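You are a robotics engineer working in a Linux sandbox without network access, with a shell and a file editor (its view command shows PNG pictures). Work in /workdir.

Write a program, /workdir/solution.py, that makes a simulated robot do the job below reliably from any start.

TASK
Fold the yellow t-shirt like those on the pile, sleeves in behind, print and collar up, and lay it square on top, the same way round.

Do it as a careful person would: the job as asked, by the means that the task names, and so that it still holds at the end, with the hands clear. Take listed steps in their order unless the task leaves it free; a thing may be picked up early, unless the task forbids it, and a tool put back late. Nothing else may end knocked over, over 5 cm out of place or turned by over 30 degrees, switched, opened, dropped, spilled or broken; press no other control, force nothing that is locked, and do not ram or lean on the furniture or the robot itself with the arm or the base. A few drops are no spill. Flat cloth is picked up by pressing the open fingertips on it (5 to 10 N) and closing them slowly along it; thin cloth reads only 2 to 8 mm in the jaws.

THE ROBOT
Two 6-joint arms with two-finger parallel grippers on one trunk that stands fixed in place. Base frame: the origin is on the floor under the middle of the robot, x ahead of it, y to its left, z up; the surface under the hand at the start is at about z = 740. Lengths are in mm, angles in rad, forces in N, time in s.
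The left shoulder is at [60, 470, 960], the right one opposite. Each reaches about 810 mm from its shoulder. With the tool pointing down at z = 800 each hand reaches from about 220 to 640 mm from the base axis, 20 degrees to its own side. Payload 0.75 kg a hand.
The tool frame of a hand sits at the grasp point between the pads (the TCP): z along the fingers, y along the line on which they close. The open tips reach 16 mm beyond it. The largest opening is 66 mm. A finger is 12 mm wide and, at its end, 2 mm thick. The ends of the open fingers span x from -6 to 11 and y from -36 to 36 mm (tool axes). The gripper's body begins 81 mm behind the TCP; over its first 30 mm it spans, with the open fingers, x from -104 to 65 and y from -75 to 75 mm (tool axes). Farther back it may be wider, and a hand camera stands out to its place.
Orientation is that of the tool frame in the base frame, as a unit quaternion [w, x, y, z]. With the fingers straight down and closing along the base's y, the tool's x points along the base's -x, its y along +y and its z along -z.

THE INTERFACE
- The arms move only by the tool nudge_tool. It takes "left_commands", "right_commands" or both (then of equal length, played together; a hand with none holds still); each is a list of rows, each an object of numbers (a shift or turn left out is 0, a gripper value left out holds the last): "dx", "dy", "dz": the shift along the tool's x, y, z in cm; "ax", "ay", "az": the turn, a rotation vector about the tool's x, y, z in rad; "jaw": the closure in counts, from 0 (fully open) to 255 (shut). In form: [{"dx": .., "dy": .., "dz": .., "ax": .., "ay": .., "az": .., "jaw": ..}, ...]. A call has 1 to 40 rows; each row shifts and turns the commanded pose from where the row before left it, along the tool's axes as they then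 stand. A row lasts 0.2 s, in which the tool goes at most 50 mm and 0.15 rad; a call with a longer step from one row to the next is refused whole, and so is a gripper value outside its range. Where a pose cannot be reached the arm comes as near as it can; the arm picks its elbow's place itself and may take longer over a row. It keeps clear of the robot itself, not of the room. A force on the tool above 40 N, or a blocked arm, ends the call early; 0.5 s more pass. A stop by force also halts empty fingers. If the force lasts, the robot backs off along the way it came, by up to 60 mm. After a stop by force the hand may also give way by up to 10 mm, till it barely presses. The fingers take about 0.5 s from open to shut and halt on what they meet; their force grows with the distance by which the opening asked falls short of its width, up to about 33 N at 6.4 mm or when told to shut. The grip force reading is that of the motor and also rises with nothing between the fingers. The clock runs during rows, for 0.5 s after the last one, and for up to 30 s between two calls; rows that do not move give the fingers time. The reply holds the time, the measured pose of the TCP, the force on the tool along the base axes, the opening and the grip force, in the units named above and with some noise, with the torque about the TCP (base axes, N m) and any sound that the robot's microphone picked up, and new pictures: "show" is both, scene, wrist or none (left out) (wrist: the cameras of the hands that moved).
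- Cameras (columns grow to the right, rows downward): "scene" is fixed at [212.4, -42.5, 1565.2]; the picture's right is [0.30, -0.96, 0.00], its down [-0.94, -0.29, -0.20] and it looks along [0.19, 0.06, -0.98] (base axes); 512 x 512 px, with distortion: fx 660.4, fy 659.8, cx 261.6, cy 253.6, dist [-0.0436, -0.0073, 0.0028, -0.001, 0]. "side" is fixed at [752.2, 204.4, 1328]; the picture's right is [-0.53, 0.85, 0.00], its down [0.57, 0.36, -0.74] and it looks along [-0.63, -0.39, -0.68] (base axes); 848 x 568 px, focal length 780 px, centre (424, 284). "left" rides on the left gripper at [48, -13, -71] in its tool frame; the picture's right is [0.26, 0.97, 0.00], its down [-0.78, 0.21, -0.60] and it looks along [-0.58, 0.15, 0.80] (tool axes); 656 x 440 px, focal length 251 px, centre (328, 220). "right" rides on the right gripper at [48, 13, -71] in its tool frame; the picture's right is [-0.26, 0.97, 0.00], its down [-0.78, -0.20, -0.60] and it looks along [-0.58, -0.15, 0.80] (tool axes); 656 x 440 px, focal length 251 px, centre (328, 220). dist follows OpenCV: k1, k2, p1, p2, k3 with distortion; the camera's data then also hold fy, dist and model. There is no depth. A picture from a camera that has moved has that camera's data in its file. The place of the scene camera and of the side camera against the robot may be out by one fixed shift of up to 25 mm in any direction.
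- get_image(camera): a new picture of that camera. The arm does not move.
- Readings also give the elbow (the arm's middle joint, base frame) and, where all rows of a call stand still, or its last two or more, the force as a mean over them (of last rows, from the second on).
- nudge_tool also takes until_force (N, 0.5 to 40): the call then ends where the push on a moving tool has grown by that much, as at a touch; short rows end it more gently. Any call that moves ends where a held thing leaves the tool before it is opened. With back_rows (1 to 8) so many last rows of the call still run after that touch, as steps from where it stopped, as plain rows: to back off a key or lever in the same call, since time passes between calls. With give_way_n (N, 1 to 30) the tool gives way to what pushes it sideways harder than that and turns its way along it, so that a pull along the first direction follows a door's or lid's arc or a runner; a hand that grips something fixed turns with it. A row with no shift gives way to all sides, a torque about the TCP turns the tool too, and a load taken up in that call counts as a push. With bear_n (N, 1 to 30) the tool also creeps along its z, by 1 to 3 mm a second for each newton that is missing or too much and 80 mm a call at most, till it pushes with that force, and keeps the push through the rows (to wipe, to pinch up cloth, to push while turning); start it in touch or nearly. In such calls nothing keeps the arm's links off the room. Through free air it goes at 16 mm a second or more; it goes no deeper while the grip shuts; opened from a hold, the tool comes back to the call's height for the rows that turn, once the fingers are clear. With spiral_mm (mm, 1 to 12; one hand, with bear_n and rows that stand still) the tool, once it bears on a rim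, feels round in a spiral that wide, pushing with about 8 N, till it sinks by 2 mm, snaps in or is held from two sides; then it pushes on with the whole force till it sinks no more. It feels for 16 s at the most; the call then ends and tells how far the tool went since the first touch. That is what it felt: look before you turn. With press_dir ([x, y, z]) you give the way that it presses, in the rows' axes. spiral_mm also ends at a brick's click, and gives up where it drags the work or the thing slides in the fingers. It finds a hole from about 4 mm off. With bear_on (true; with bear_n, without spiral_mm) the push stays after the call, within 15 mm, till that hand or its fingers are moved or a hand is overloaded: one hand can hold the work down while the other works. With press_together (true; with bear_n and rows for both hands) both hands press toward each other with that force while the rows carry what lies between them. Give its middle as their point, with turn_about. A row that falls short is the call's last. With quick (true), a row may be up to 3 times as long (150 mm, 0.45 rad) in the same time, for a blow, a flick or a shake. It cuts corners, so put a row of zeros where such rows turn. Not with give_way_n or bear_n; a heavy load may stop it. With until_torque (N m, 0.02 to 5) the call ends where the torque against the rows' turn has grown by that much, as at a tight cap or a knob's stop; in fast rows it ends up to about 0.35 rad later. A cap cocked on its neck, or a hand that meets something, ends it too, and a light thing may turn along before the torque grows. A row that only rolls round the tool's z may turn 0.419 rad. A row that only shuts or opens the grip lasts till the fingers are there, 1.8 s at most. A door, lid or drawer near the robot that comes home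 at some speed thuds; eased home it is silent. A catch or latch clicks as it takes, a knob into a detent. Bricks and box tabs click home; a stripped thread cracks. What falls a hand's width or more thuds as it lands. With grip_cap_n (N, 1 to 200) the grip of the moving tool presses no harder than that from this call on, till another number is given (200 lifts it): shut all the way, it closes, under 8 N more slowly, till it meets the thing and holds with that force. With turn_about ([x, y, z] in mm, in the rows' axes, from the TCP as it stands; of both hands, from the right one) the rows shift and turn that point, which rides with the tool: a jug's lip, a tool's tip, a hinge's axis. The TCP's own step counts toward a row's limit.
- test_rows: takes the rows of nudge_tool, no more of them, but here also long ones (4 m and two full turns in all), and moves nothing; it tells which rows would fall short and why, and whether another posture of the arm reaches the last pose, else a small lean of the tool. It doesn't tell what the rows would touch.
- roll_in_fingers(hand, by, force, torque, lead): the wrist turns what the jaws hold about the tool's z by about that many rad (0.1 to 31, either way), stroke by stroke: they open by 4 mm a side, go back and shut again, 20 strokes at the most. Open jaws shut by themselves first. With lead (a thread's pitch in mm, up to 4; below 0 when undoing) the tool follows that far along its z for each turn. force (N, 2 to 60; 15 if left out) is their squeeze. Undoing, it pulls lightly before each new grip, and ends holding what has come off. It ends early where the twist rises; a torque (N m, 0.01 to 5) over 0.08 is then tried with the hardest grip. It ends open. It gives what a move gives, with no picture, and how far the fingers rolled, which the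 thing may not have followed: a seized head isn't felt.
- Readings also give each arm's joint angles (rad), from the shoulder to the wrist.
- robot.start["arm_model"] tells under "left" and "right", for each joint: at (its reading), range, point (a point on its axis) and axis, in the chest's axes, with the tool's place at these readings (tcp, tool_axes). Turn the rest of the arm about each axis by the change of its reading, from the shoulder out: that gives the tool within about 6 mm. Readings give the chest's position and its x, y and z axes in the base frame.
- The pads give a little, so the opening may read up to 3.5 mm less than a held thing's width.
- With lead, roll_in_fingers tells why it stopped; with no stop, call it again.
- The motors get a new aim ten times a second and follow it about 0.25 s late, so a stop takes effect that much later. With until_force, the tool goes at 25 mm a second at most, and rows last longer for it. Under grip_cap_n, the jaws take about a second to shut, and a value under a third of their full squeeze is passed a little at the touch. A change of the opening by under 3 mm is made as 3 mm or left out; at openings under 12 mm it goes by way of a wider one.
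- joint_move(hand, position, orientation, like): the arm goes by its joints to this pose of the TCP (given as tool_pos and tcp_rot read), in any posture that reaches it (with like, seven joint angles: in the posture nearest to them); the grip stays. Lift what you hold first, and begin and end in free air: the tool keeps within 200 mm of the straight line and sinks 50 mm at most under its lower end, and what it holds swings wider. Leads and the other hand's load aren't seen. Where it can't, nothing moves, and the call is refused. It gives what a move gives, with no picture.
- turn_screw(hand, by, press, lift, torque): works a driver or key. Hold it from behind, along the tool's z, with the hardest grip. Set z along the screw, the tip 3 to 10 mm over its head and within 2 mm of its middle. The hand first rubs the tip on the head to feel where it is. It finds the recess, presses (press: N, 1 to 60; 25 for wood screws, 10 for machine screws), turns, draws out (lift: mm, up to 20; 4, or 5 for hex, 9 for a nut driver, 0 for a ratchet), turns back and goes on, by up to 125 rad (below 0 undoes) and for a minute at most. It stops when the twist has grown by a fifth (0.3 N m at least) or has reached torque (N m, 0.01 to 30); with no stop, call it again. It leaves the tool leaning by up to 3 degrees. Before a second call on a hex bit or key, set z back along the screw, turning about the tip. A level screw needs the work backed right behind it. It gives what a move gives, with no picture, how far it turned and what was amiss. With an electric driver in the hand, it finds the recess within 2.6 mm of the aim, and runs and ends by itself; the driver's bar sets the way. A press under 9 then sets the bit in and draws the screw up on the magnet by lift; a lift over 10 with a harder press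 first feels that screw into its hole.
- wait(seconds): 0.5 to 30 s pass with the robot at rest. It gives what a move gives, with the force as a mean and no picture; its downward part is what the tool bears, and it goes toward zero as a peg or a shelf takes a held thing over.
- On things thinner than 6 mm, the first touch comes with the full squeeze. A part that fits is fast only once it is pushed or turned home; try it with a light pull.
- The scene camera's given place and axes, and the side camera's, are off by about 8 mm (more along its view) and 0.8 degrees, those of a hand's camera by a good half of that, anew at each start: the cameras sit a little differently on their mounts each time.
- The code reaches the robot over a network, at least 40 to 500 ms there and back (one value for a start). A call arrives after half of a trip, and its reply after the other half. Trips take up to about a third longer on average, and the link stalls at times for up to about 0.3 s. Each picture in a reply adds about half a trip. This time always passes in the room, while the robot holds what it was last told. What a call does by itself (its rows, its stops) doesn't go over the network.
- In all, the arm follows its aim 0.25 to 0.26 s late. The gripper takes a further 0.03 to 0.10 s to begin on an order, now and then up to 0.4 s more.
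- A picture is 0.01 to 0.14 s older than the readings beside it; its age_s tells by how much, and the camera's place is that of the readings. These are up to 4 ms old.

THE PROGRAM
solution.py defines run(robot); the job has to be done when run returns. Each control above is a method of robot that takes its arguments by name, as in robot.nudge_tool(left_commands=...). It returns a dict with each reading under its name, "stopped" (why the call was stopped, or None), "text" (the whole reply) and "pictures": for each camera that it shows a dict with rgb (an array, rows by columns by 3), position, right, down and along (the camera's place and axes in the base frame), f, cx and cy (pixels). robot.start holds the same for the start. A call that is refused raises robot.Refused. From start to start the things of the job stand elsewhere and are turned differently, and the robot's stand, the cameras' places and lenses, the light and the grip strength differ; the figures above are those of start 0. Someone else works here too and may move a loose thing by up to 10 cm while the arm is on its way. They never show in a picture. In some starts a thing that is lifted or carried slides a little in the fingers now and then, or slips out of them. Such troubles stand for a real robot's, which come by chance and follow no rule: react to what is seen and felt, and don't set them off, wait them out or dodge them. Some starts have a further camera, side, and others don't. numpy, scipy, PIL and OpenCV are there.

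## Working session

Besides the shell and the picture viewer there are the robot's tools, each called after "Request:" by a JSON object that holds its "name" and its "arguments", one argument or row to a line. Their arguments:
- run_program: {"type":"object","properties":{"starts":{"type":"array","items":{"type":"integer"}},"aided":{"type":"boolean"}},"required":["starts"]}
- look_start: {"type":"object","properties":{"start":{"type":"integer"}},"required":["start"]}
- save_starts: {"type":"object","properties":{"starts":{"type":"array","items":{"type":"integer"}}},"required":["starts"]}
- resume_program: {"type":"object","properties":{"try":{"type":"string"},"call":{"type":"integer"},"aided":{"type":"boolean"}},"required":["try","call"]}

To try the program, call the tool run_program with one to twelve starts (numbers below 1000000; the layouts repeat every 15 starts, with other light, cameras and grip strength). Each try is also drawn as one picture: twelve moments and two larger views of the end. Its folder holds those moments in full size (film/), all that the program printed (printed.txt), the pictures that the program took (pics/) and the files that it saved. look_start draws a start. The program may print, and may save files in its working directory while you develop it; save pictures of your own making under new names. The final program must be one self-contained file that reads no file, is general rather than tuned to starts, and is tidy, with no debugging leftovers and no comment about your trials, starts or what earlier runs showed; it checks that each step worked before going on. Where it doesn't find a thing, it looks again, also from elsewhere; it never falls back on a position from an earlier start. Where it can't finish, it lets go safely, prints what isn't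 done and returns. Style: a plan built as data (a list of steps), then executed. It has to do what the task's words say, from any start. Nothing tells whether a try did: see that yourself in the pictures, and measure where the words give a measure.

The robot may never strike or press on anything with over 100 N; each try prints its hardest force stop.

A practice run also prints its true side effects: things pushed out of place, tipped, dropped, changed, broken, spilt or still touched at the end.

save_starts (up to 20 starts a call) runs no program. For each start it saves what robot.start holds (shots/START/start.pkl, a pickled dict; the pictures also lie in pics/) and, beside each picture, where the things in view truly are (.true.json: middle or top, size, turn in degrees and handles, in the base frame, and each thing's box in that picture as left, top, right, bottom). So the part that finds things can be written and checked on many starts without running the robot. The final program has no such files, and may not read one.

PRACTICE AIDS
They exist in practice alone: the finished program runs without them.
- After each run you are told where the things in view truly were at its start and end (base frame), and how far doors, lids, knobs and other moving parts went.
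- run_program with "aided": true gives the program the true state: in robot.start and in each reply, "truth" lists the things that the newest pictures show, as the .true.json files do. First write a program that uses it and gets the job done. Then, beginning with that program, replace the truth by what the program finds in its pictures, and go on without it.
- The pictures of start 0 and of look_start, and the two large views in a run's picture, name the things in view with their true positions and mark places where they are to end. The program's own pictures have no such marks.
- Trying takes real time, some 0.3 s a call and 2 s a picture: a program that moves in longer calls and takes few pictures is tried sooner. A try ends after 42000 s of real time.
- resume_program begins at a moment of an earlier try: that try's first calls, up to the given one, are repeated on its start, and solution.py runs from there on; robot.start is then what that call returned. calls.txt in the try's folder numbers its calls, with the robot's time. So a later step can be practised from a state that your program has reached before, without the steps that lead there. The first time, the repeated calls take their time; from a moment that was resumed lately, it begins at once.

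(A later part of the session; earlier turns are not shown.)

```bash
cd /workdir; cat src/c_body.py; cat dev/harness.py; cat dev/sheet.py
```

```text
# ---------------------------------------------------------------- moving

# Places from which the left hand's camera looks at something: (x and y from it, z, yaw, tilt).
LOOK = [(-60, 250, 1040, -90, tilt) for tilt in (0, 17, 34)]
LOOK_ROUND = [(50, 170, 960, -150, 10), (-40, 130, 890, -160, 0), (-30, 130, 930, -60, 12),
              (-50, 130, 900, 40, 8), (-130, 140, 1000, 0, 6), (-130, 140, 1000, 0, 28)]

# A pinch at an edge: the place on the edge, the way inward, how far outside it the outer finger
# stands, the opening, the dip of the outer finger, the hand's lean toward its shoulder, and its
# roll away from the easiest one.
Grip = namedtuple("Grip", "edge inward outside opening dip lean roll", defaults=(0, 0))

PRESSED = 7.0  # how far the aim lies under the surface while a hand bears on it


class Stopped(Trouble):
    """The robot ended a move early."""


class Body:
    """Both arms and the cameras, worked in true poses."""

    def __init__(self, robot):
        self.robot = robot
        self.arms = {hand: Arm(hand, robot.start) for hand in HANDS}
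        self.mounts = {name: np.zeros(6) for name in robot.start["pictures"]}

    def actual(self, hand):
        return self.arms[hand].actual()

    def aim(self, hand):
        return self.arms[hand].aim()

    def take(self, reply):
        for arm in self.arms.values():
            arm.read(reply)

    def rows(self, hand, path, openings):
        """The rows that take a hand's aim along the path, and the joints at their end."""
        arm = self.arms[hand]
        rows, joints = [], arm.command
        for hand_pose, opening in zip(path, openings):
            tcp, tool = arm.forward(joints)[:2]
            joints = arm.joints_for(hand_pose, joints)
            next_tcp, next_tool = arm.forward(joints)[:2]
            step = np.r_[tool.T @ (next_tcp - tcp) / 10, Rotation.from_matrix(tool.T @ next_tool).as_rotvec()]
            rows.append(dict(zip(("dx", "dy", "dz", "ax", "ay", "az"), step.round(6).tolist())))
            if opening is not None:
                rows[-1]["jaw"] = int(round(255 * (1 - min(opening / OPEN, 1))))
        return rows, joints

    def play(self, paths, openings=None, **options):
        """One row for each pose of the hands' paths, which are equally long."""
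        count = len(next(iter(paths.values())))
        openings = openings if isinstance(openings, list) else [openings] * count
        for first in range(0, count, 40):
            parts = {hand: self.rows(hand, path[first:first + 40], openings[first:]) for hand, path in paths.items()}
            try:
                reply = self.robot.nudge_tool(**{hand + "_commands": part[0] for hand, part in parts.items()},
                                              **options)
            except self.robot.Refused as refusal:
                raise Trouble(f"a move was refused ({refusal})") from None
            self.take(reply)
            for hand, (_, joints) in parts.items():
                arm = self.arms[hand]
                arm.command = arm.joints if reply["stopped"] else joints
                if "bear_n" in options and not reply["stopped"]:
                    arm.sink_aim(arm.actual()[2] - PRESSED)
            if reply["stopped"]:
                raise Stopped(reply["stopped"])

    def move(self, ways, step=42, opening=None, **options):
        """Take the hands' aims together through their lists of poses, at most step a row."""
        paths = {hand: [self.aim(hand)] for hand in ways}
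        for leg in zip(*ways.values()):
            spans = [goal - path[-1] for goal, path in zip(leg, paths.values())]
            rows = max(max(np.linalg.norm(span[:3]) / step, (abs(span[3]) + np.linalg.norm(span[4:])) / 7.5)
                       for span in spans)
            for goal, path in zip(leg, paths.values()):
                path.extend(np.linspace(path[-1], goal, int(rows) + 2)[1:])
        self.play({hand: path[1:] for hand, path in paths.items()}, opening, **options)

    def follow(self, ways, piece=6, step=42, **options):
        """Like move, but piece by piece, each time making up for how far the hands trail."""
        count = len(next(iter(ways.values())))
        cuts = sorted({0, *range(count - 1, 0, -piece), count})
        for first, last in zip(cuts, cuts[1:]):
            pieces = {}
            for hand, way in ways.items():
                lag = np.clip(self.aim(hand) - self.actual(hand), -25, 25)
                pieces[hand] = [shifted(goal, lag[:2], lag[2]) for goal in way[first:last]]
                if "bear_n" in options:
                    for goal in pieces[hand]:
                        goal[2] = self.aim(hand)[2]
            self.move(pieces, step, **options)

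    def shift(self, hands, step=20, opening=None, **change):
        self.move({hand: [shifted(self.aim(hand), **change)] for hand in hands}, step, opening)

    def hold(self, hands, openings, **options):
        """Stand still for as many rows as there are openings."""
        self.play({hand: [self.aim(hand)] * len(openings) for hand in hands}, openings, **options)

    def settle(self, goals, opening=None):
        """Bring the hands truly to their goals. The joints stick, so each comes from the same
        side every time, and what is left over is then made up for."""
        wanted = {hand: self.arms[hand].joints_for(goal, self.arms[hand].joints) for hand, goal in goals.items()}
        commands = dict(wanted)
        for _ in range(4):
            ways = {}
            for hand, command in commands.items():
                arm = self.arms[hand]
                rising = np.sign(arm.joints_for(shifted(goals[hand], z=10), wanted[hand]) - wanted[hand] + 1e-4)
                ways[hand] = [arm.pose_at(command + np.radians(back) * rising) for back in (1.3, 1.3, 0, 0)]
            self.move(ways, opening=opening)
            commands = {hand: command + wanted[hand] - self.arms[hand].joints for hand, command in commands.items()
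                        if np.abs(goals[hand] - self.actual(hand)).max() > 1.8}
            if not commands:
                return

    def travel(self, goals, opening=OPEN, clear=850):
        """Go to the goals through free air, no lower than clear on the way."""
        for _ in range(2):
            ways = {}
            for hand, goal in goals.items():
                arm, here = self.arms[hand], self.aim(hand)
                ways[hand] = [arm.eased(shifted(end, z=max(clear - end[2], 0))) for end in (here, goal)] + [goal] * 2
            self.move(ways, opening=opening)
            astray = [hand for hand in goals if np.linalg.norm((goals[hand] - self.actual(hand))[:3]) > 20]
            if not astray:
                return
            for hand in astray:
                self.arms[hand].command = self.arms[hand].joints
        raise Trouble(f"the {astray[0]} hand does not get to its place")

    def view(self, name):
        picture = self.robot.get_image(camera=name)["pictures"][name]
        return View(name, picture, self.arms, self.mounts[name])

    def look(self, centre, places=LOOK, hands=HANDS):
        """Views of a place from the hands' cameras, and from the fixed ones."""
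        views = []
        for dx, dy, z, yaw, tilt in places:
            goals = {}
            for hand in hands:
                arm, side = self.arms[hand], SIDE[hand]
                xy = np.maximum(centre + np.array([dx, side * dy]), (270, -np.inf))
                goals[hand] = arm.eased(pose(xy, z, arm.yaw_near(xy, side * yaw, 360), tilt * unit(side * yaw)))
            self.travel(goals)
            fixed = [] if views else [name for name in self.mounts if name not in HANDS]
            views += [self.view(name) for name in list(hands) + fixed]
        return views

    def press(self, goals, opening, force):
        """From above the goals, which lie on a surface: come down on them and bear on it."""
        self.settle({hand: shifted(goal, z=14) for hand, goal in goals.items()}, opening)
        self.shift(goals, z=-11, step=6)
        for _ in range(4):
            self.hold(goals, [opening] * 3, bear_n=force)
            if all(self.arms[hand].push > force for hand in goals):
                return
        raise Trouble("the fingers do not come to rest on the cloth")

    def slide(self, stations, pivot, spots, top=CLOTH):
        """Press on the cloth at a spot for each hand, and slide it through the stations."""
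        frames = [stations[0]]
        for station in stations[1:]:
            start = frames[-1]
            change = np.r_[station.world(pivot) - start.world(pivot), wrap(station.yaw - start.yaw)]
            rows = int(max(np.linalg.norm(change[:2]) / 18, abs(change[2]) / 4.5)) + 1
            frames += [start.moved(pivot, change * (k + 1) / rows) for k in range(rows)]
        between, halfway, paths = np.mean(list(spots.values()), 0), frames[len(frames) // 2], {}
        for hand, spot in spots.items():
            arm = self.arms[hand]
            yaw = arm.outward(halfway.world(spot)) - (frames[0].yaw + frames[-1].yaw) / 2
            taut = [between + (spot - between) * (1 + 0.005 * min(k, 3)) for k in range(len(frames))]
            paths[hand] = arm.eased_path([pose(f.world(uv), top, yaw + f.yaw) for f, uv in zip(frames, taut)])
        self.travel({hand: shifted(path[0], z=45) for hand, path in paths.items()}, opening=10)
        self.press({hand: path[0] for hand, path in paths.items()}, 10, 4)
        self.follow({hand: path[1:] + path[-1:] for hand, path in paths.items()}, piece=5, bear_n=4)
        self.shift(spots, z=55, step=15)

    def grip_pose(self, hand, grip, z):
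        arm = self.arms[hand]
        xy = grip.edge + unit(grip.inward) * (grip.opening / 2 - grip.outside)
        yaw = arm.yaw_near(xy, grip.inward + 90)
        tilt = grip.dip * unit(grip.inward) + grip.lean * unit(yaw)
        return arm.eased(pose(xy, z, yaw + grip.roll, tilt), (yaw, yaw + 180))

    def pinch(self, grips, top=CLOTH):
        """From above the grips: press the open fingertips on the cloth and close them slowly."""
        opening = max(grip.opening for grip in grips.values())
        self.press({hand: self.grip_pose(hand, grip, top) for hand, grip in grips.items()}, opening, 6)
        self.touched(grips)
        for _ in range(3):
            try:
                return self.hold(grips, list(np.arange(opening - 6, 9, -6)) + [0, 0], bear_n=6)
            except Stopped:
                opening = max(self.arms[hand].opening for hand in grips)

    def let_go(self, hands):
        """Open a little and draw the fingers out along their length."""
        opening = max(self.arms[hand].opening for hand in hands)
        self.hold(hands, [opening + 9, opening + 17])
        self.released(hands)
        self.move({hand: [self.aim(hand) - np.r_[50 * axes_of(self.aim(hand))[:, 2], 0, 0, 0]] for hand in hands},
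                  step=13)

    def touched(self, grips):
        pass

    def released(self, hands):
        pass

# ======== dev harness
import pickle, time, traceback
np.set_printoptions(precision=1,suppress=True,linewidth=220)
LOG=open('log.txt','w')
def log(*a): print(*a,file=LOG,flush=True)
LAYOUT={(450,47):0,(427,-38):1,(441,-34):2,(462,154):3,(470,106):4,(414,-38):5,(427,-68):6,(436,70):7,(439,106):8,(429,23):9,(447,139):10,(459,93):11,(437,91):12,(431,71):13,(462,153):14}
def layout(robot):
    c=np.array(robot.start['truth'][0]['centre'][:2]); return LAYOUT[min(LAYOUT,key=lambda k:np.linalg.norm(c-k))]
class Spy:
    def __init__(s,robot): s.r=robot; s.start=robot.start; s.Refused=robot.Refused; s.calls=0; s.truth=robot.start.get('truth'); s.last=robot.start; s.n=0
    def __getattr__(s,k):
        def f(**kw):
            s.calls+=1; r=getattr(s.r,k)(**kw)
            if r.get('truth'): s.truth=r['truth']
            if k!='get_image': s.last=r
            return r
        return f
_play=Body.play
def play(self,paths,openings=None,**o):
    who=[f.name for f in traceback.extract_stack()[-5:-1] if f.name not in('<dictcomp>','run')]
    try: _play(self,paths,openings,**o)
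    except Trouble as e: log('   !!',e); print('!!',who[-3:],str(e)[:90]); raise
    finally:
        l=self.robot.last
        if 'travel' not in who or max(np.abs(self.actual(h)-self.aim(h))[:3].max() for h in paths)>14 and who[-1]=='hold':
            log(f"#{self.robot.calls} t={l['time_s']:.0f} w={time.time()%10000:.0f}",'>'.join(who[-3:]),' | '.join(f"{h[0]} {self.actual(h)} e{(self.actual(h)-self.aim(h))[:3]} Fz{l[h+'_wrist_force'][2]} o{l[h+'_opening']}" for h in paths))
Body.play=play
def save(b,tag,rgb):
    b.robot.n+=1; cv2.imwrite(f's{b.robot.n:02d}_{tag}.jpg',rgb[:,:,::-1],[1,92])
def snap(b,tag,*cams):
    for c in cams:
        if c in b.mounts: save(b,tag+'_'+c,b.view(c).rgb)
def mosaic(views,centre,r,z=CLOTH,step=1.0):
    t=np.arange(r,-r,-step); Y,X=np.meshgrid(centre[1]+t,centre[0]+t); P=np.dstack([X,Y,np.full_like(X,z)]); best=np.zeros(X.shape); out=np.zeros(X.shape+(3,),np.uint8)
    for v in views:
        px=v.pixels(P).astype(np.float32); ok=cv2.remap((1-v.hidden).astype(np.float32),px,None,1)>.99; d=v.placed()[0]-P
        w=ok*(d[...,2]/np.linalg.norm(d,axis=-1))*(2 if v.name=='scene' else 1); k=w>best; out[k]=cv2.remap(v.rgb,px,None,1)[k]; best=np.maximum(best,w)
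    return out
def show(b,tag,views,centre,r=330,polys=(),z=CLOTH,m=None):
    im=mosaic(views,centre,r,z); f=lambda xy:np.round(np.c_[centre[1]+r-xy[:,1],centre[0]+r-xy[:,0]]).astype(np.int32)
    for p in polys: cv2.polylines(im,[f(np.array(p))],True,(0,255,255),1)
    if m is not None:
        for x,y in f(m.edge())[::2]: cv2.circle(im,(int(x),int(y)),0,(255,0,0),-1)
    save(b,tag,im)
def dump(b,tag,views,**extra):
    vs=[]
    for v in views:
        d=dict(v.__dict__); d['rgb']=cv2.imencode('.jpg',v.rgb,[1,95])[1]; d['hidden']=cv2.imencode('.png',v.hidden)[1]; d['arm']=None; del d['yellow'],d['purple']; vs.append(d)
    pickle.dump(dict(views=vs,arms={h:dict(a.__dict__) for h,a in b.arms.items()},mounts=b.mounts,calls=b.robot.calls,truth=b.robot.truth,**extra),open(tag+'.pkl','wb'))
def tlog(b,tag,F=None):
    t=[t for t in b.robot.truth or [] if t['name']=='yellow t-shirt']
    if t:
        t=t[0]; P=np.array(t['own_corners']+[t['neck']]) if 'own_corners' in t else None
        log('TRUTH',tag,'calls',b.robot.calls,{k:v for k,v in t.items() if k not in('name','own_corners','corners','neck')},None if P is None else (np.c_[F.local(P),P[:,2]] if F else P).round().tolist())
"""sheet.py run 'tag:crop,...' starts -> rows=tags, cols=starts"""
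import sys,glob,cv2,numpy as np
def get(run,s,tag,w,crop=None):
    f=sorted(glob.glob(f'/workdir/runs/{run}_start{s}/s*_{tag}.jpg'))
    im=cv2.imread(f[-1]) if f else None
    if im is None: return None
    if crop: H,W=im.shape[:2]; im=im[int(crop[1]*H):int(crop[3]*H),int(crop[0]*W):int(crop[2]*W)]
    im=cv2.resize(im,(w,int(w*im.shape[0]/im.shape[1])),interpolation=cv2.INTER_AREA); cv2.putText(im,f'{s}:{tag}',(3,13),0,.45,(255,255,255),1); return im
CROP={'foldA':(.1,.05,.9,.75),'foldB':(.03,.25,.97,.75),'back':(.25,.03,.75,.97),'half':(.24,.22,.76,.78),'turned':(.1,.05,.9,.95),'end':(.08,.08,.92,.92)}
run,tags,n,w=sys.argv[1],sys.argv[2].split(','),int(sys.argv[3]),int(sys.argv[4]); starts=sys.argv[5:] or sorted((d.split('start')[-1] for d in glob.glob(f'/workdir/runs/{run}_start*')),key=int)
rows=[]
for tag in tags:
    crop=CROP.get(tag)
    if ':' in tag: tag,*crop=tag.split(':'); crop=list(map(float,crop))
    ims=[get(run,s,tag,w,crop) for s in starts]; ok=[i for i in ims if i is not None]; h=max(i.shape[0] for i in ok)
    ims=[np.zeros((h,w,3),np.uint8) if i is None else np.pad(i,((0,h-i.shape[0]),(0,0),(0,0))) for i in ims]
    while len(ims)%n: ims.append(ims[0]*0)
    rows+=[np.hstack(ims[k:k+n]) for k in range(0,len(ims),n)]
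cv2.imwrite('/workdir/tmp/m.png',np.vstack(rows))
```

```bash
cd /workdir; python3 dev/sheet.py 012 half,end 6 300; ls runs/012_start4 runs/012_start4/film | head -120
```

```text
runs/012_start4:
back.pkl
calls.txt
end.pkl
film
film.png
foldA.pkl
foldB.pkl
half.pkl
log.txt
pics
printed.txt
s01_start.jpg
s02_turned.jpg
s03_Ah_left.jpg
s04_Ah_right.jpg
s05_A0_left.jpg
s06_A0_right.jpg
s07_A1_left.jpg
s08_A1_right.jpg
s09_A2_left.jpg
s10_A2_right.jpg
s11_A3_left.jpg
s12_A3_right.jpg
s13_foldA.jpg
s14_slid.jpg
s15_Bh_left.jpg
s16_Bh_right.jpg
s17_B0_left.jpg
s18_B0_right.jpg
s19_B1_left.jpg
s20_B1_right.jpg
s21_B2_left.jpg
s22_B2_right.jpg
s23_B3_left.jpg
s24_B3_right.jpg
s25_foldB.jpg
s26_back.jpg
s27_Hh_left.jpg
s28_Hh_right.jpg
s29_H0_left.jpg
s30_H0_right.jpg
s31_H1_left.jpg
s32_H1_right.jpg
s33_Hup_side.jpg
s34_H2_left.jpg
s35_H2_right.jpg
s36_H3_left.jpg
s37_H3_right.jpg
s38_half.jpg
s39_Fh_right.jpg
s40_F0_right.jpg
s41_F1_right.jpg
s42_Fup_side.jpg
s43_Fup_right.jpg
s44_Fover_side.jpg
s45_Fover_right.jpg
s46_F2_side.jpg
s47_F2_right.jpg
s48_F3_right.jpg
s49_end.jpg
s50_last_side.jpg
slid.pkl
solution.py
start.pkl
turned.pkl

runs/012_start4/film:
00_0s.png
01_17s.png
02_45s.png
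03_79s.png
04_99s.png
05_121s.png
06_155s.png
07_194s.png
08_234s.png
09_303s.png
10_357s.png
11_426s.png
```

View /workdir/tmp/m.png

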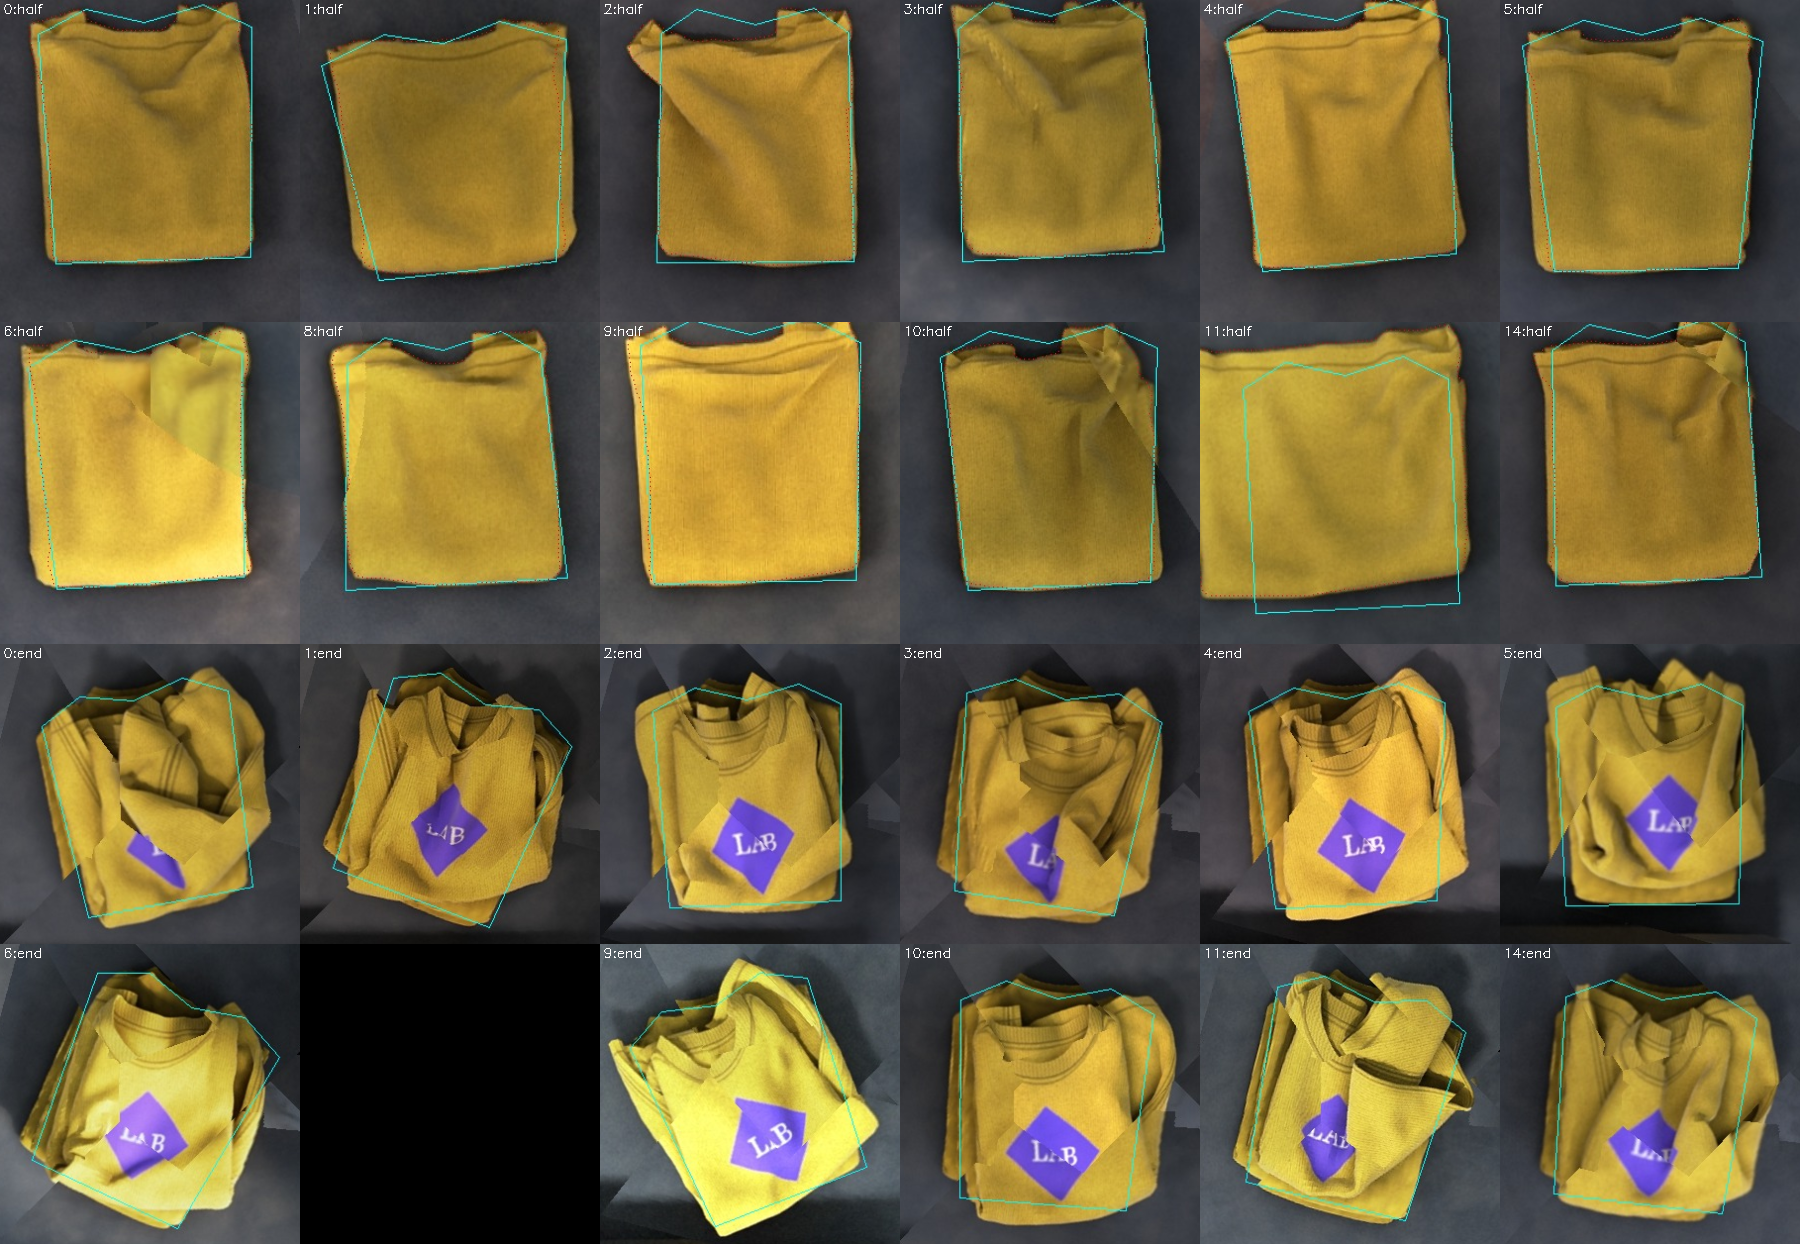

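```bash
cd /workdir; python3 dev/sheet.py 012 Fup_side,Fover_side,F2_side,last_side 4 450 0 2 4 6 ; ls runs/012_start*/s*_Fup_side.jpg; cat runs/012_start4/log.txt | cut -c1-330 | tail -60
```

```text
runs/012_start0/s42_Fup_side.jpg
runs/012_start1/s42_Fup_side.jpg
runs/012_start10/s42_Fup_side.jpg
runs/012_start11/s42_Fup_side.jpg
runs/012_start14/s42_Fup_side.jpg
runs/012_start2/s42_Fup_side.jpg
runs/012_start3/s42_Fup_side.jpg
runs/012_start4/s42_Fup_side.jpg
runs/012_start5/s42_Fup_side.jpg
runs/012_start6/s42_Fup_side.jpg
runs/012_start8/s45_Fup_side.jpg
runs/012_start9/s42_Fup_side.jpg
#151 t=219 w=938 pinch>press>hold l [546.2 221.8 743.3  57.7  -3.7   2.2] e[ 5.1 -9.7  7. ] Fz6.6 o27.7 | r [483.3 -60.7 743.9  90.7  -5.3  11.8] e[3.6 2.9 7. ] Fz5.5 o27.7
#152 t=220 w=955 pinch>press>hold l [546.2 221.8 743.3  57.7  -3.7   2.2] e[ 5.1 -9.7  7. ] Fz8.8 o27.7 | r [483.3 -60.7 743.9  90.7  -5.3  11.8] e[3.6 2.9 7. ] Fz8.4 o27.4
#155 t=229 w=1095 grab>pinch>hold l [546.2 222.3 743.9  58.   -3.7   2.4] e[ 5.  -9.2  7. ] Fz7.7 o2.5 | r [486.3 -56.7 744.9  90.7  -4.7  12.7] e[6.6 7.1 7. ] Fz9.3 o2.2
#158 t=232 w=1149 side_fold>follow>move l [484.3 230.  808.4  58.3   5.2   2.6] e[ 3.9 -1.1 -8.3] Fz-2.1 o2.5 | r [453.5 -64.  761.3  90.7   4.8  12.2] e[  2.6   0.  -14.2] Fz-3.0 o2.2
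#159 t=234 w=1179 side_fold>follow>move l [366.8 218.2 835.1  58.3  14.7   2.6] e[ 6.6 -3.9 -3. ] Fz-2.2 o2.5 | r [400.8 -56.6 787.1  90.6  15.   12. ] e[  3.6   0.8 -12.2] Fz-3.8 o2.2
#160 t=236 w=1213 side_fold>follow>move l [305.8 218.3 769.2  58.4   9.2   1.8] e[ 8.9 -6.1  4.3] Fz3.1 o2.5 | r [374.6 -54.1 765.9  90.5  26.   13. ] e[7.2 4.3 0.8] Fz2.1 o2.0
#161 t=237 w=1233 side_fold>follow>move l [303.6 220.4 762.1  58.4   9.3   1.9] e[ 9.1 -6.2  4.5] Fz2.9 o2.5 | r [372.5 -58.  754.5  90.2  26.1  13.1] e[8.7 3.8 2.4] Fz2.5 o2.0
#164 t=239 w=1283 side_fold>let_go>hold l [301.5 220.5 759.9  58.6   8.9   1.9] e[ 7.  -6.1  2.3] Fz1.0 o19.3 | r [370.5 -58.1 751.8  90.3  26.   13.1] e[ 6.7  3.8 -0.3] Fz2.3 o19.0
#167 t=242 w=1318 side_fold>let_go>move l [291.6 225.1 802.   58.6   8.    3. ] e[ 4.2  0.8 -5.1] Fz-4.5 o19.3 | r [348.6 -71.3 786.7  90.4  25.6  12.5] e[ 5.9  1.4 -9.4] Fz-3.8 o19.0
foldB box [324.1 -74.9] 89.8 [443.9 179.8 -56.7]
TRUTH foldB calls 178 {'centre': [324.0, 149.0, 748.0], 'top_z': 793.0, 'lies_open': 0.53} [[5.0, -39.0, 750.0], [-0.0, 63.0, 757.0], [278.0, 24.0, 753.0], [331.0, 49.0, 765.0], [427.0, -6.0, 742.0]]
#180 t=263 w=1358 press>settle>move r [378.6 -28.9 762.4  98.5   0.6   0.3] e[4.4 6.2 0.4] Fz3.4 o9.8 | l [267.5 281.2 764.4  12.6  -2.8  -0.9] e[ 7.2 -9.1  2.4] Fz2.4 o9.5
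#181 t=265 w=1371 press>settle>move r [373.6 -34.7 759.4  98.8  -0.2  -0.1] e[ 3.9  6.7 -2.3] Fz0.8 o9.8 | l [259.8 289.9 762.4  12.8  -4.3   0. ] e[ 6.9 -9.4  2.5] Fz1.7 o9.5
#182 t=267 w=1392 press>settle>move r [374.  -36.1 760.4  98.9   0.   -0.3] e[ 3.7  5.7 -3.8] Fz1.2 o9.8
#183 t=268 w=1409 press>shift>move r [374.7 -35.1 753.7  99.    0.2   0.1] e[4.4 6.7 0.5] Fz2.0 o9.8 | l [261.4 290.4 751.6  12.9  -4.1   0. ] e[ 8.5 -8.9  2.8] Fz2.4 o9.5
#184 t=269 w=1431 slide>press>hold r [375.  -34.7 746.2  99.    0.3   0.2] e[4.8 7.2 7. ] Fz2.4 o9.8 | l [260.7 290.9 747.4  13.   -4.2   0.1] e[ 8.6 -8.5  7. ] Fz2.1 o9.5
#185 t=271 w=1457 slide>press>hold r [375.5 -34.  744.1  99.    0.5   0.4] e[5.3 7.9 7. ] Fz8.4 o9.8 | l [261.  290.6 744.9  13.1  -4.1   0. ] e[ 9.2 -8.8  7. ] Fz11.2 o9.5
#186 t=273 w=1504 slide>follow>move r [350.5 -72.4 744.8  77.6   1.5   1.4] e[ 8.1 12.1  7. ] Fz6.1 o9.5 | l [356.1 275.1 746.1  -9.    0.2  -0.5] e[ 2.9 -6.7  7. ] Fz5.6 o9.5
#187 t=275 w=1538 slide>follow>move r [331.7 -91.6 744.8  55.2   1.5   1.3] e[16.   8.3  7. ] Fz7.5 o9.5 | l [464.3 229.9 746.3 -30.4   0.1  -0.7] e[ 0.4 -8.3  7. ] Fz6.4 o9.5
#188 t=277 w=1592 slide>follow>move r [309.6 -81.8 744.5  33.6   1.1   0.3] e[12.3  1.4  7. ] Fz6.2 o9.5 | l [566.5 172.7 749.1 -52.1  13.8  -9.1] e[ 3.4 -5.1  7. ] Fz5.8 o9.5
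#189 t=280 w=1629 slide>follow>move r [318.8 -43.5 745.   11.8   0.8   0.2] e[6.9 1.7 7. ] Fz6.3 o9.8 | l [642.2  98.2 753.6 -73.1  30.  -19.3] e[0.9 1.3 7. ] Fz2.3 o9.5
#190 t=281 w=1647 slide>follow>move r [320.4 -40.8 745.4  11.8   0.8   0.3] e[3.2 4.8 7. ] Fz6.5 o9.8 | l [650.4  90.3 754.1 -73.5  30.2 -19.4] e[4.1 1.4 7. ] Fz4.8 o9.5
#191 t=282 w=1672 slide>shift>move r [316.9 -46.9 782.7  11.8  -0.1  -1.4] e[ -0.3  -1.4 -10.7] Fz-3.4 o9.8 | l [647.1  92.2 787.6 -73.6  28.9 -18.6] e[  0.8   3.2 -14.5] Fz-4.4 o9.5
back box [276.8   2. ] 5.8 [445.9 174.1 -67.5]
TRUTH back calls 202 {'centre': [499.0, 22.0, 748.0], 'top_z': 793.0, 'lies_open': 0.51} [[-4.0, -46.0, 751.0], [6.0, 63.0, 757.0], [278.0, 24.0, 754.0], [330.0, 44.0, 765.0], [425.0, -15.0, 742.0]]
H left local [10.  -9.2] -3.8 0.89
H right local [-4.7 14.6] -4.3 1.0
#206 t=300 w=1705 press>settle>move l [291.8  84.7 769.9 -88.    9.6 -22.5] e[ 5.9 -6.8 11.9] Fz2.2 o37.8 | r [295.4 -74.  764.7  91.6   8.3  22.6] e[4.3 7.4 6.7] Fz1.4 o37.5
#207 t=302 w=1722 press>settle>move l [285.5  91.6 758.2 -88.    8.7 -21.4] e[ 5.5 -7.  11.8] Fz2.7 o37.8 | r [291.1 -80.5 758.9  91.7   7.4  22.2] e[4.2 8.5 7.4] Fz2.0 o37.5
#208 t=303 w=1738 press>shift>move l [284.9  92.2 747.7 -88.    8.6 -21.3] e[ 4.8 -6.5 12.2] Fz6.7 o37.8 | r [289.6 -81.7 746.5  91.6   7.1  21.9] e[2.8 7.2 6. ] Fz4.1 o37.5
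#209 t=304 w=1761 pinch>press>hold l [285.4  92.4 747.7 -88.    8.6 -21.4] e[ 6.2 -8.3  7. ] Fz11.5 o37.8 | r [290.4 -81.5 746.8  91.6   7.1  22.1] e[3.5 7.1 7. ] Fz12.8 o37.8
#212 t=313 w=1900 grab>pinch>hold l [288.2  89.5 746.6 -87.9   9.  -22. ] e[  8.7 -10.7   7. ] Fz8.9 o5.6 | r [294.6 -78.  746.4  91.1   7.5  22.7] e[ 7.6 10.5  7. ] Fz8.4 o3.4
#215 t=316 w=1946 half_fold>follow>move l [234.   89.7 866.3 -87.9   1.6 -22.5] e[ 9.3 -5.  -5.2] Fz-1.3 o2.5 | r [238.9 -87.5 866.2  91.2   0.2  21.7] e[ 6.7  6.6 -5.2] Fz-2.1 o3.1
#216 t=317 w=1959 half_fold>follow>move l [217.4  86.7 881.1 -87.9   1.1 -21.7] e[  5.2  -1.  -10.7] Fz-4.9 o2.5 | r [224.4 -89.  882.   91.1  -0.3  21.2] e[ 3.1  2.5 -9.6] Fz-4.0 o3.1
#218 t=318 w=1984 half_fold>follow>move l [305.4  91.9 922.5 -87.7   1.3 -22.8] e[ 2.5 -0.7 -2.8] Fz-0.9 o2.5 | r [311.3 -76.4 921.   90.9   0.2  21.7] e[-0.   2.1 -2.9] Fz-1.3 o3.1
#219 t=320 w=2013 half_fold>follow>move l [491.8 107.  887.1 -87.6   0.9 -22.6] e[ 1.2 -4.  -2.1] Fz-1.4 o2.5 | r [498.6 -55.7 887.   91.1   4.3  25.5] e[-1.   3.6 -2.2] Fz-1.4 o3.1
#220 t=323 w=2061 half_fold>follow>move l [576.5 115.  768.5 -87.9   2.1 -23.8] e[ 0.  -7.9 -2.1] Fz1.2 o2.5 | r [583.8 -44.9 770.6  91.2  11.7  31.8] e[-1.2  7.3  0. ] Fz2.8 o3.1
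#221 t=324 w=2084 half_fold>follow>move l [579.  117.5 769.3 -88.1   2.3 -23.9] e[ 1.4 -9.2 -1.4] Fz2.1 o2.5 | r [586.2 -46.1 770.3  91.3  12.   32. ] e[ 1.  10.   1.9] Fz0.7 o3.1
#224 t=332 w=2234 half_fold>let_go>hold l [578.6 117.8 768.9 -88.    2.2 -24. ] e[ 1.1 -8.9 -1.8] Fz-0.1 o20.4 | r [585.7 -46.4 770.6  91.7  11.8  31.9] e[0.6 9.6 2.2] Fz0.8 o20.2
#227 t=334 w=2287 half_fold>let_go>move l [576.7 138.8 801.6 -87.5   1.8 -23.9] e[  1.3  -8.2 -14.7] Fz-3.6 o20.4 | r [574.2 -74.9 796.   91.1  11.2  31.2] e[ -1.1   7.4 -13.9] Fz-3.5 o20.2
half box [385.3  15. ] 5.3 [233.7 187.7  12. ]
TRUTH half calls 238 {'centre': [475.0, 17.0, 753.0], 'top_z': 776.0, 'lies_open': 0.28} [[229.0, -42.0, 742.0], [218.0, 69.0, 741.0], [45.0, 16.0, 754.0], [93.0, 38.0, 752.0], [187.0, -20.0, 742.0]]
F right local [  3.7 -24.7] 1.6 0.95
#242 t=357 w=2326 press>settle>move r [405.   -0.  766.9 -82.9  20.4   2.5] e[4.1 8.2 3.9] Fz2.2 o40.0
#243 t=358 w=2348 press>settle>move r [399.1  -8.8 758.8 -83.1  20.    2.2] e[ 2.7  7.9 -0.4] Fz0.8 o40.0
#244 t=360 w=2377 press>settle>move r [401.7  -8.  763.1 -83.3  19.6   2.4] e[ 3.6  8.1 -0.3] Fz0.3 o40.0
#245 t=361 w=2398 press>shift>move r [402.5  -7.  757.2 -83.5  19.9   2.7] e[4.4 9.1 4.8] Fz3.2 o40.0
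#246 t=363 w=2426 pinch>press>hold r [402.3  -8.7 747.9 -83.2  19.7   2.3] e[0.2 6.8 7. ] Fz6.3 o40.0
#248 t=367 w=2532 grab>pinch>hold r [412.   -5.9 747.7 -83.3  20.7   3.3] e[9.8 9.7 7. ] Fz7.9 o6.2
#250 t=372 w=2677 stack>follow>move r [487.7  -2.5 997.  -83.3  24.1  25.7] e[  0.9   5.2 -23.7] Fz-3.8 o5.9
#251 t=374 w=2706 stack>follow>move r [ 493.7    2.6 1065.4  -83.4   25.5   27.4] e[-2.   5.9 -6. ] Fz-5.1 o5.9
lay 8.960520427131925 20.0
#254 t=382 w=2860 <module>>stack>move r [ 492.9 -285.8 1037.9   93.8   -0.5    0.2] e[ 3.2  7.4 -9.7] Fz2.8 o5.6
#257 t=385 w=2915 stack>follow>move r [ 412.9 -300.2  976.    93.8    4.5    0.3] e[ 4.9  4.1 -6.2] Fz0.8 o5.6
#258 t=387 w=2955 stack>follow>move r [ 318.8 -300.2  900.1   93.5   12.4    0.7] e[ 3.7  5.2 -4.3] Fz-0.6 o5.6
#259 t=389 w=3002 stack>follow>move r [ 256.9 -301.   816.2   93.6   13.4    1.7] e[9.3 8.7 0.9] Fz4.6 o5.6
#260 t=390 w=3026 stack>follow>move r [ 255.3 -302.3  813.3   93.8   13.9    2.1] e[13.3 10.9  3.1] Fz7.5 o5.9
#263 t=393 w=3095 stack>let_go>hold r [ 255.7 -302.7  813.3   93.8   13.9    2.1] e[13.7 10.5  3.1] Fz-0.2 o22.7
#265 t=395 w=3121 stack>let_go>move r [ 234.  -312.5  850.9   93.5   12.3    0.4] e[ 2.3  1.5 -8.1] Fz-3.1 o23.0
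TRUTH end calls 279 {'centre': [327.0, -312.0, 818.0], 'top_z': 855.0, 'lies_open': 0.26} [[199.0, 34.0, 822.0], [224.0, -66.0, 792.0], [52.0, -33.0, 813.0], [100.0, -44.0, 808.0], [182.0, 2.0, 827.0]]
```

View /workdir/tmp/m.png

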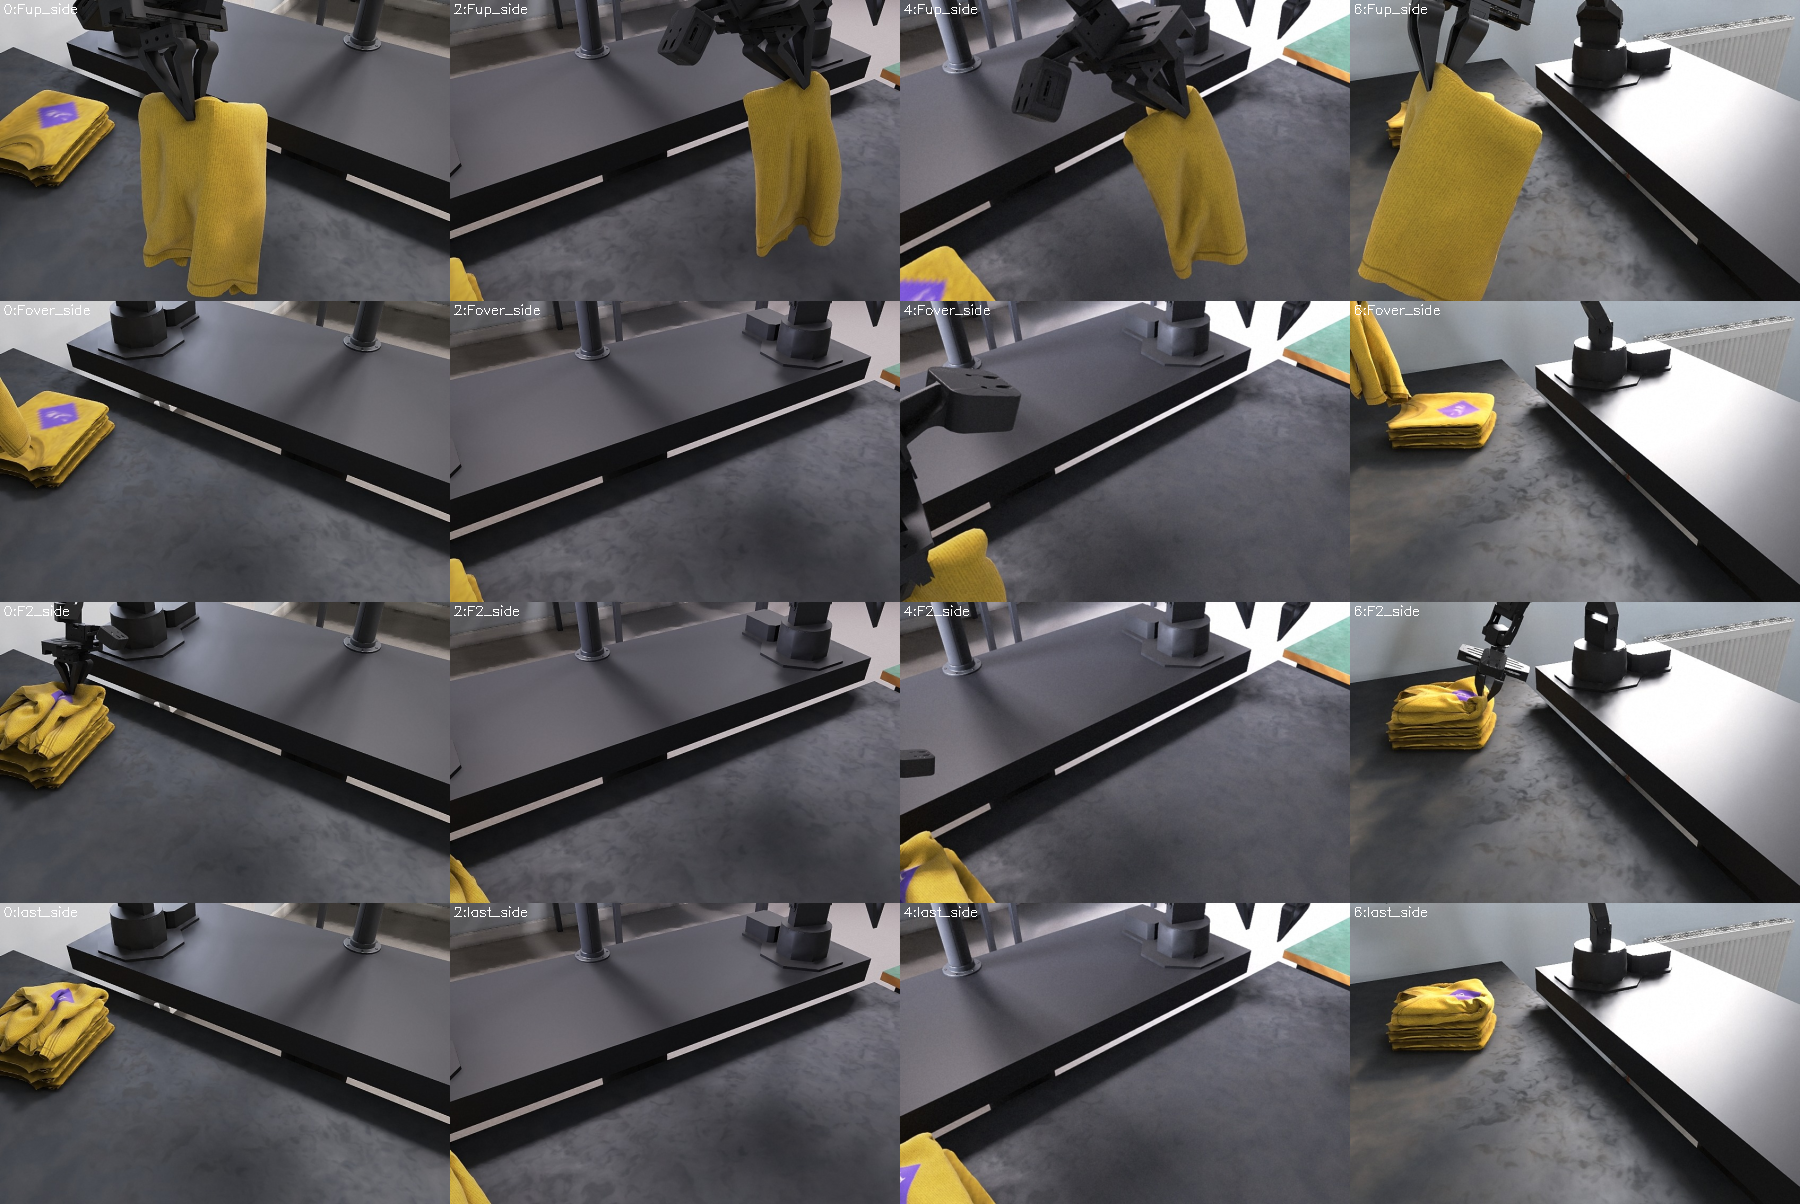

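View /workdir/runs/012_start4/film.png

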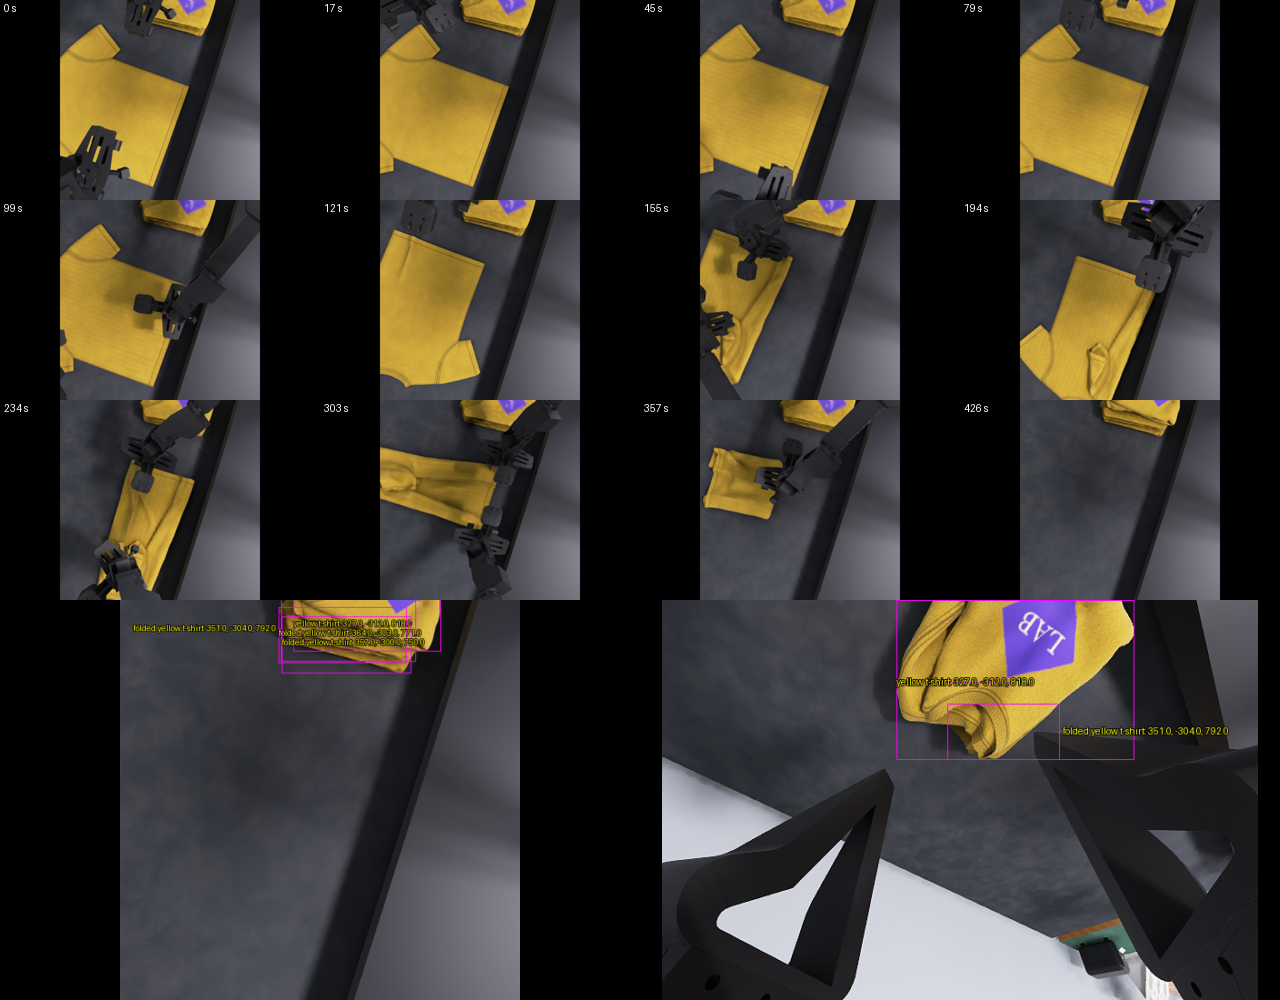

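```bash
cd /workdir; python3 dev/sheet.py 012 foldA,foldB 4 450; grep -h "box\|missed\|!!" runs/012_start{0,1,2,3,4,5,6,8,9,10,11,14}/log.txt | cut -c1-150
```

```text
foldB box [331.8 -75.6] 90.7 [444.5 178.7 -46.3]
back box [278.9   4.6] 4.7 [448.5 173.9 -59.6]
half box [389.6  19.1] 2.0 [229.5 184.7   8.8]
foldB box [327.1 -67.4] 89.8 [437.5 191.4 -58.4]
back box [275.4   4.8] 6.9 [439.7 182.5 -79.8]
half box [376.1  13.8] 6.2 [220.7 191.2  31.2]
foldB box [322.9 -75. ] 89.6 [442.4 179.2 -62.1]
back box [274.4   6. ] 3.9 [447.4 170.5 -60.8]
half box [383.9  15.6] 0.1 [229.1 173.6  -4.9]
foldB box [332.5 -74.6] 89.9 [443.3 174.8 -35.2]
back box [277.8   6.7] 3.9 [448.  166.4 -43.4]
half box [392.7   9.6] 2.8 [231.6 175.8  -7.1]
foldB box [324.1 -74.9] 89.8 [443.9 179.8 -56.7]
back box [276.8   2. ] 5.8 [445.9 174.1 -67.5]
half box [385.3  15. ] 5.3 [233.7 187.7  12. ]
foldB box [330.2 -72.6] 89.8 [441.  183.8 -61.1]
back box [276.6   5.8] 5.1 [443.4 178.7 -61.8]
half box [378.8  27.5] 1.0 [226.4 191.5  25.4]
foldB box [334.6 -73.1] 91.2 [444.  191.8 -49.2]
back box [280.9   4.6] 5.4 [448.3 178.3 -61.2]
half box [391.1  24.1] 4.0 [223.1 181.   11.9]
foldB box [329.4 -78.9] 89.8 [446.6 181.1 -39.9]
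back box [280.    4.9] 3.9 [446.4 176.7 -53.8]
half box [389.4  13.7] 3.2 [225.6 188.3 -12.6]
   !! stopped in row 1 (right hand): the force on the tool passed its limit at 48 N (the readings are from after the stop); the commanded pose is now 
foldB box [322.3 -72. ] 88.4 [445.  188.6 -34.1]
back box [276.5  13.5] 3.5 [445.2 187.6 -59.6]
half box [388.2  22.2] 1.0 [237.1 191.2   7.8]
foldB box [330.6 -82.9] 91.0 [443.8 175.4 -41. ]
back box [274.6   3.1] 4.1 [448.3 170.8 -50.6]
half box [382.1  10.1] 2.6 [233.5 180.6  16.2]
   !! stopped in row 5 (right hand): the held thing left the tool; the commanded pose is now the measured one
foldB box [317.8 -77. ] 89.8 [448 185   0]
back box [284.   5.] 3.0 [448 185   0]
half box [371.9   9.6] 3.0 [225 185   0]
foldB box [337.2 -71.4] 92.8 [443.5 181.9 -54.5]
back box [279.5   5. ] 3.6 [445.8 178.1 -63. ]
half box [391.9  10.4] 2.4 [234.4 180.4  -5.7]
```

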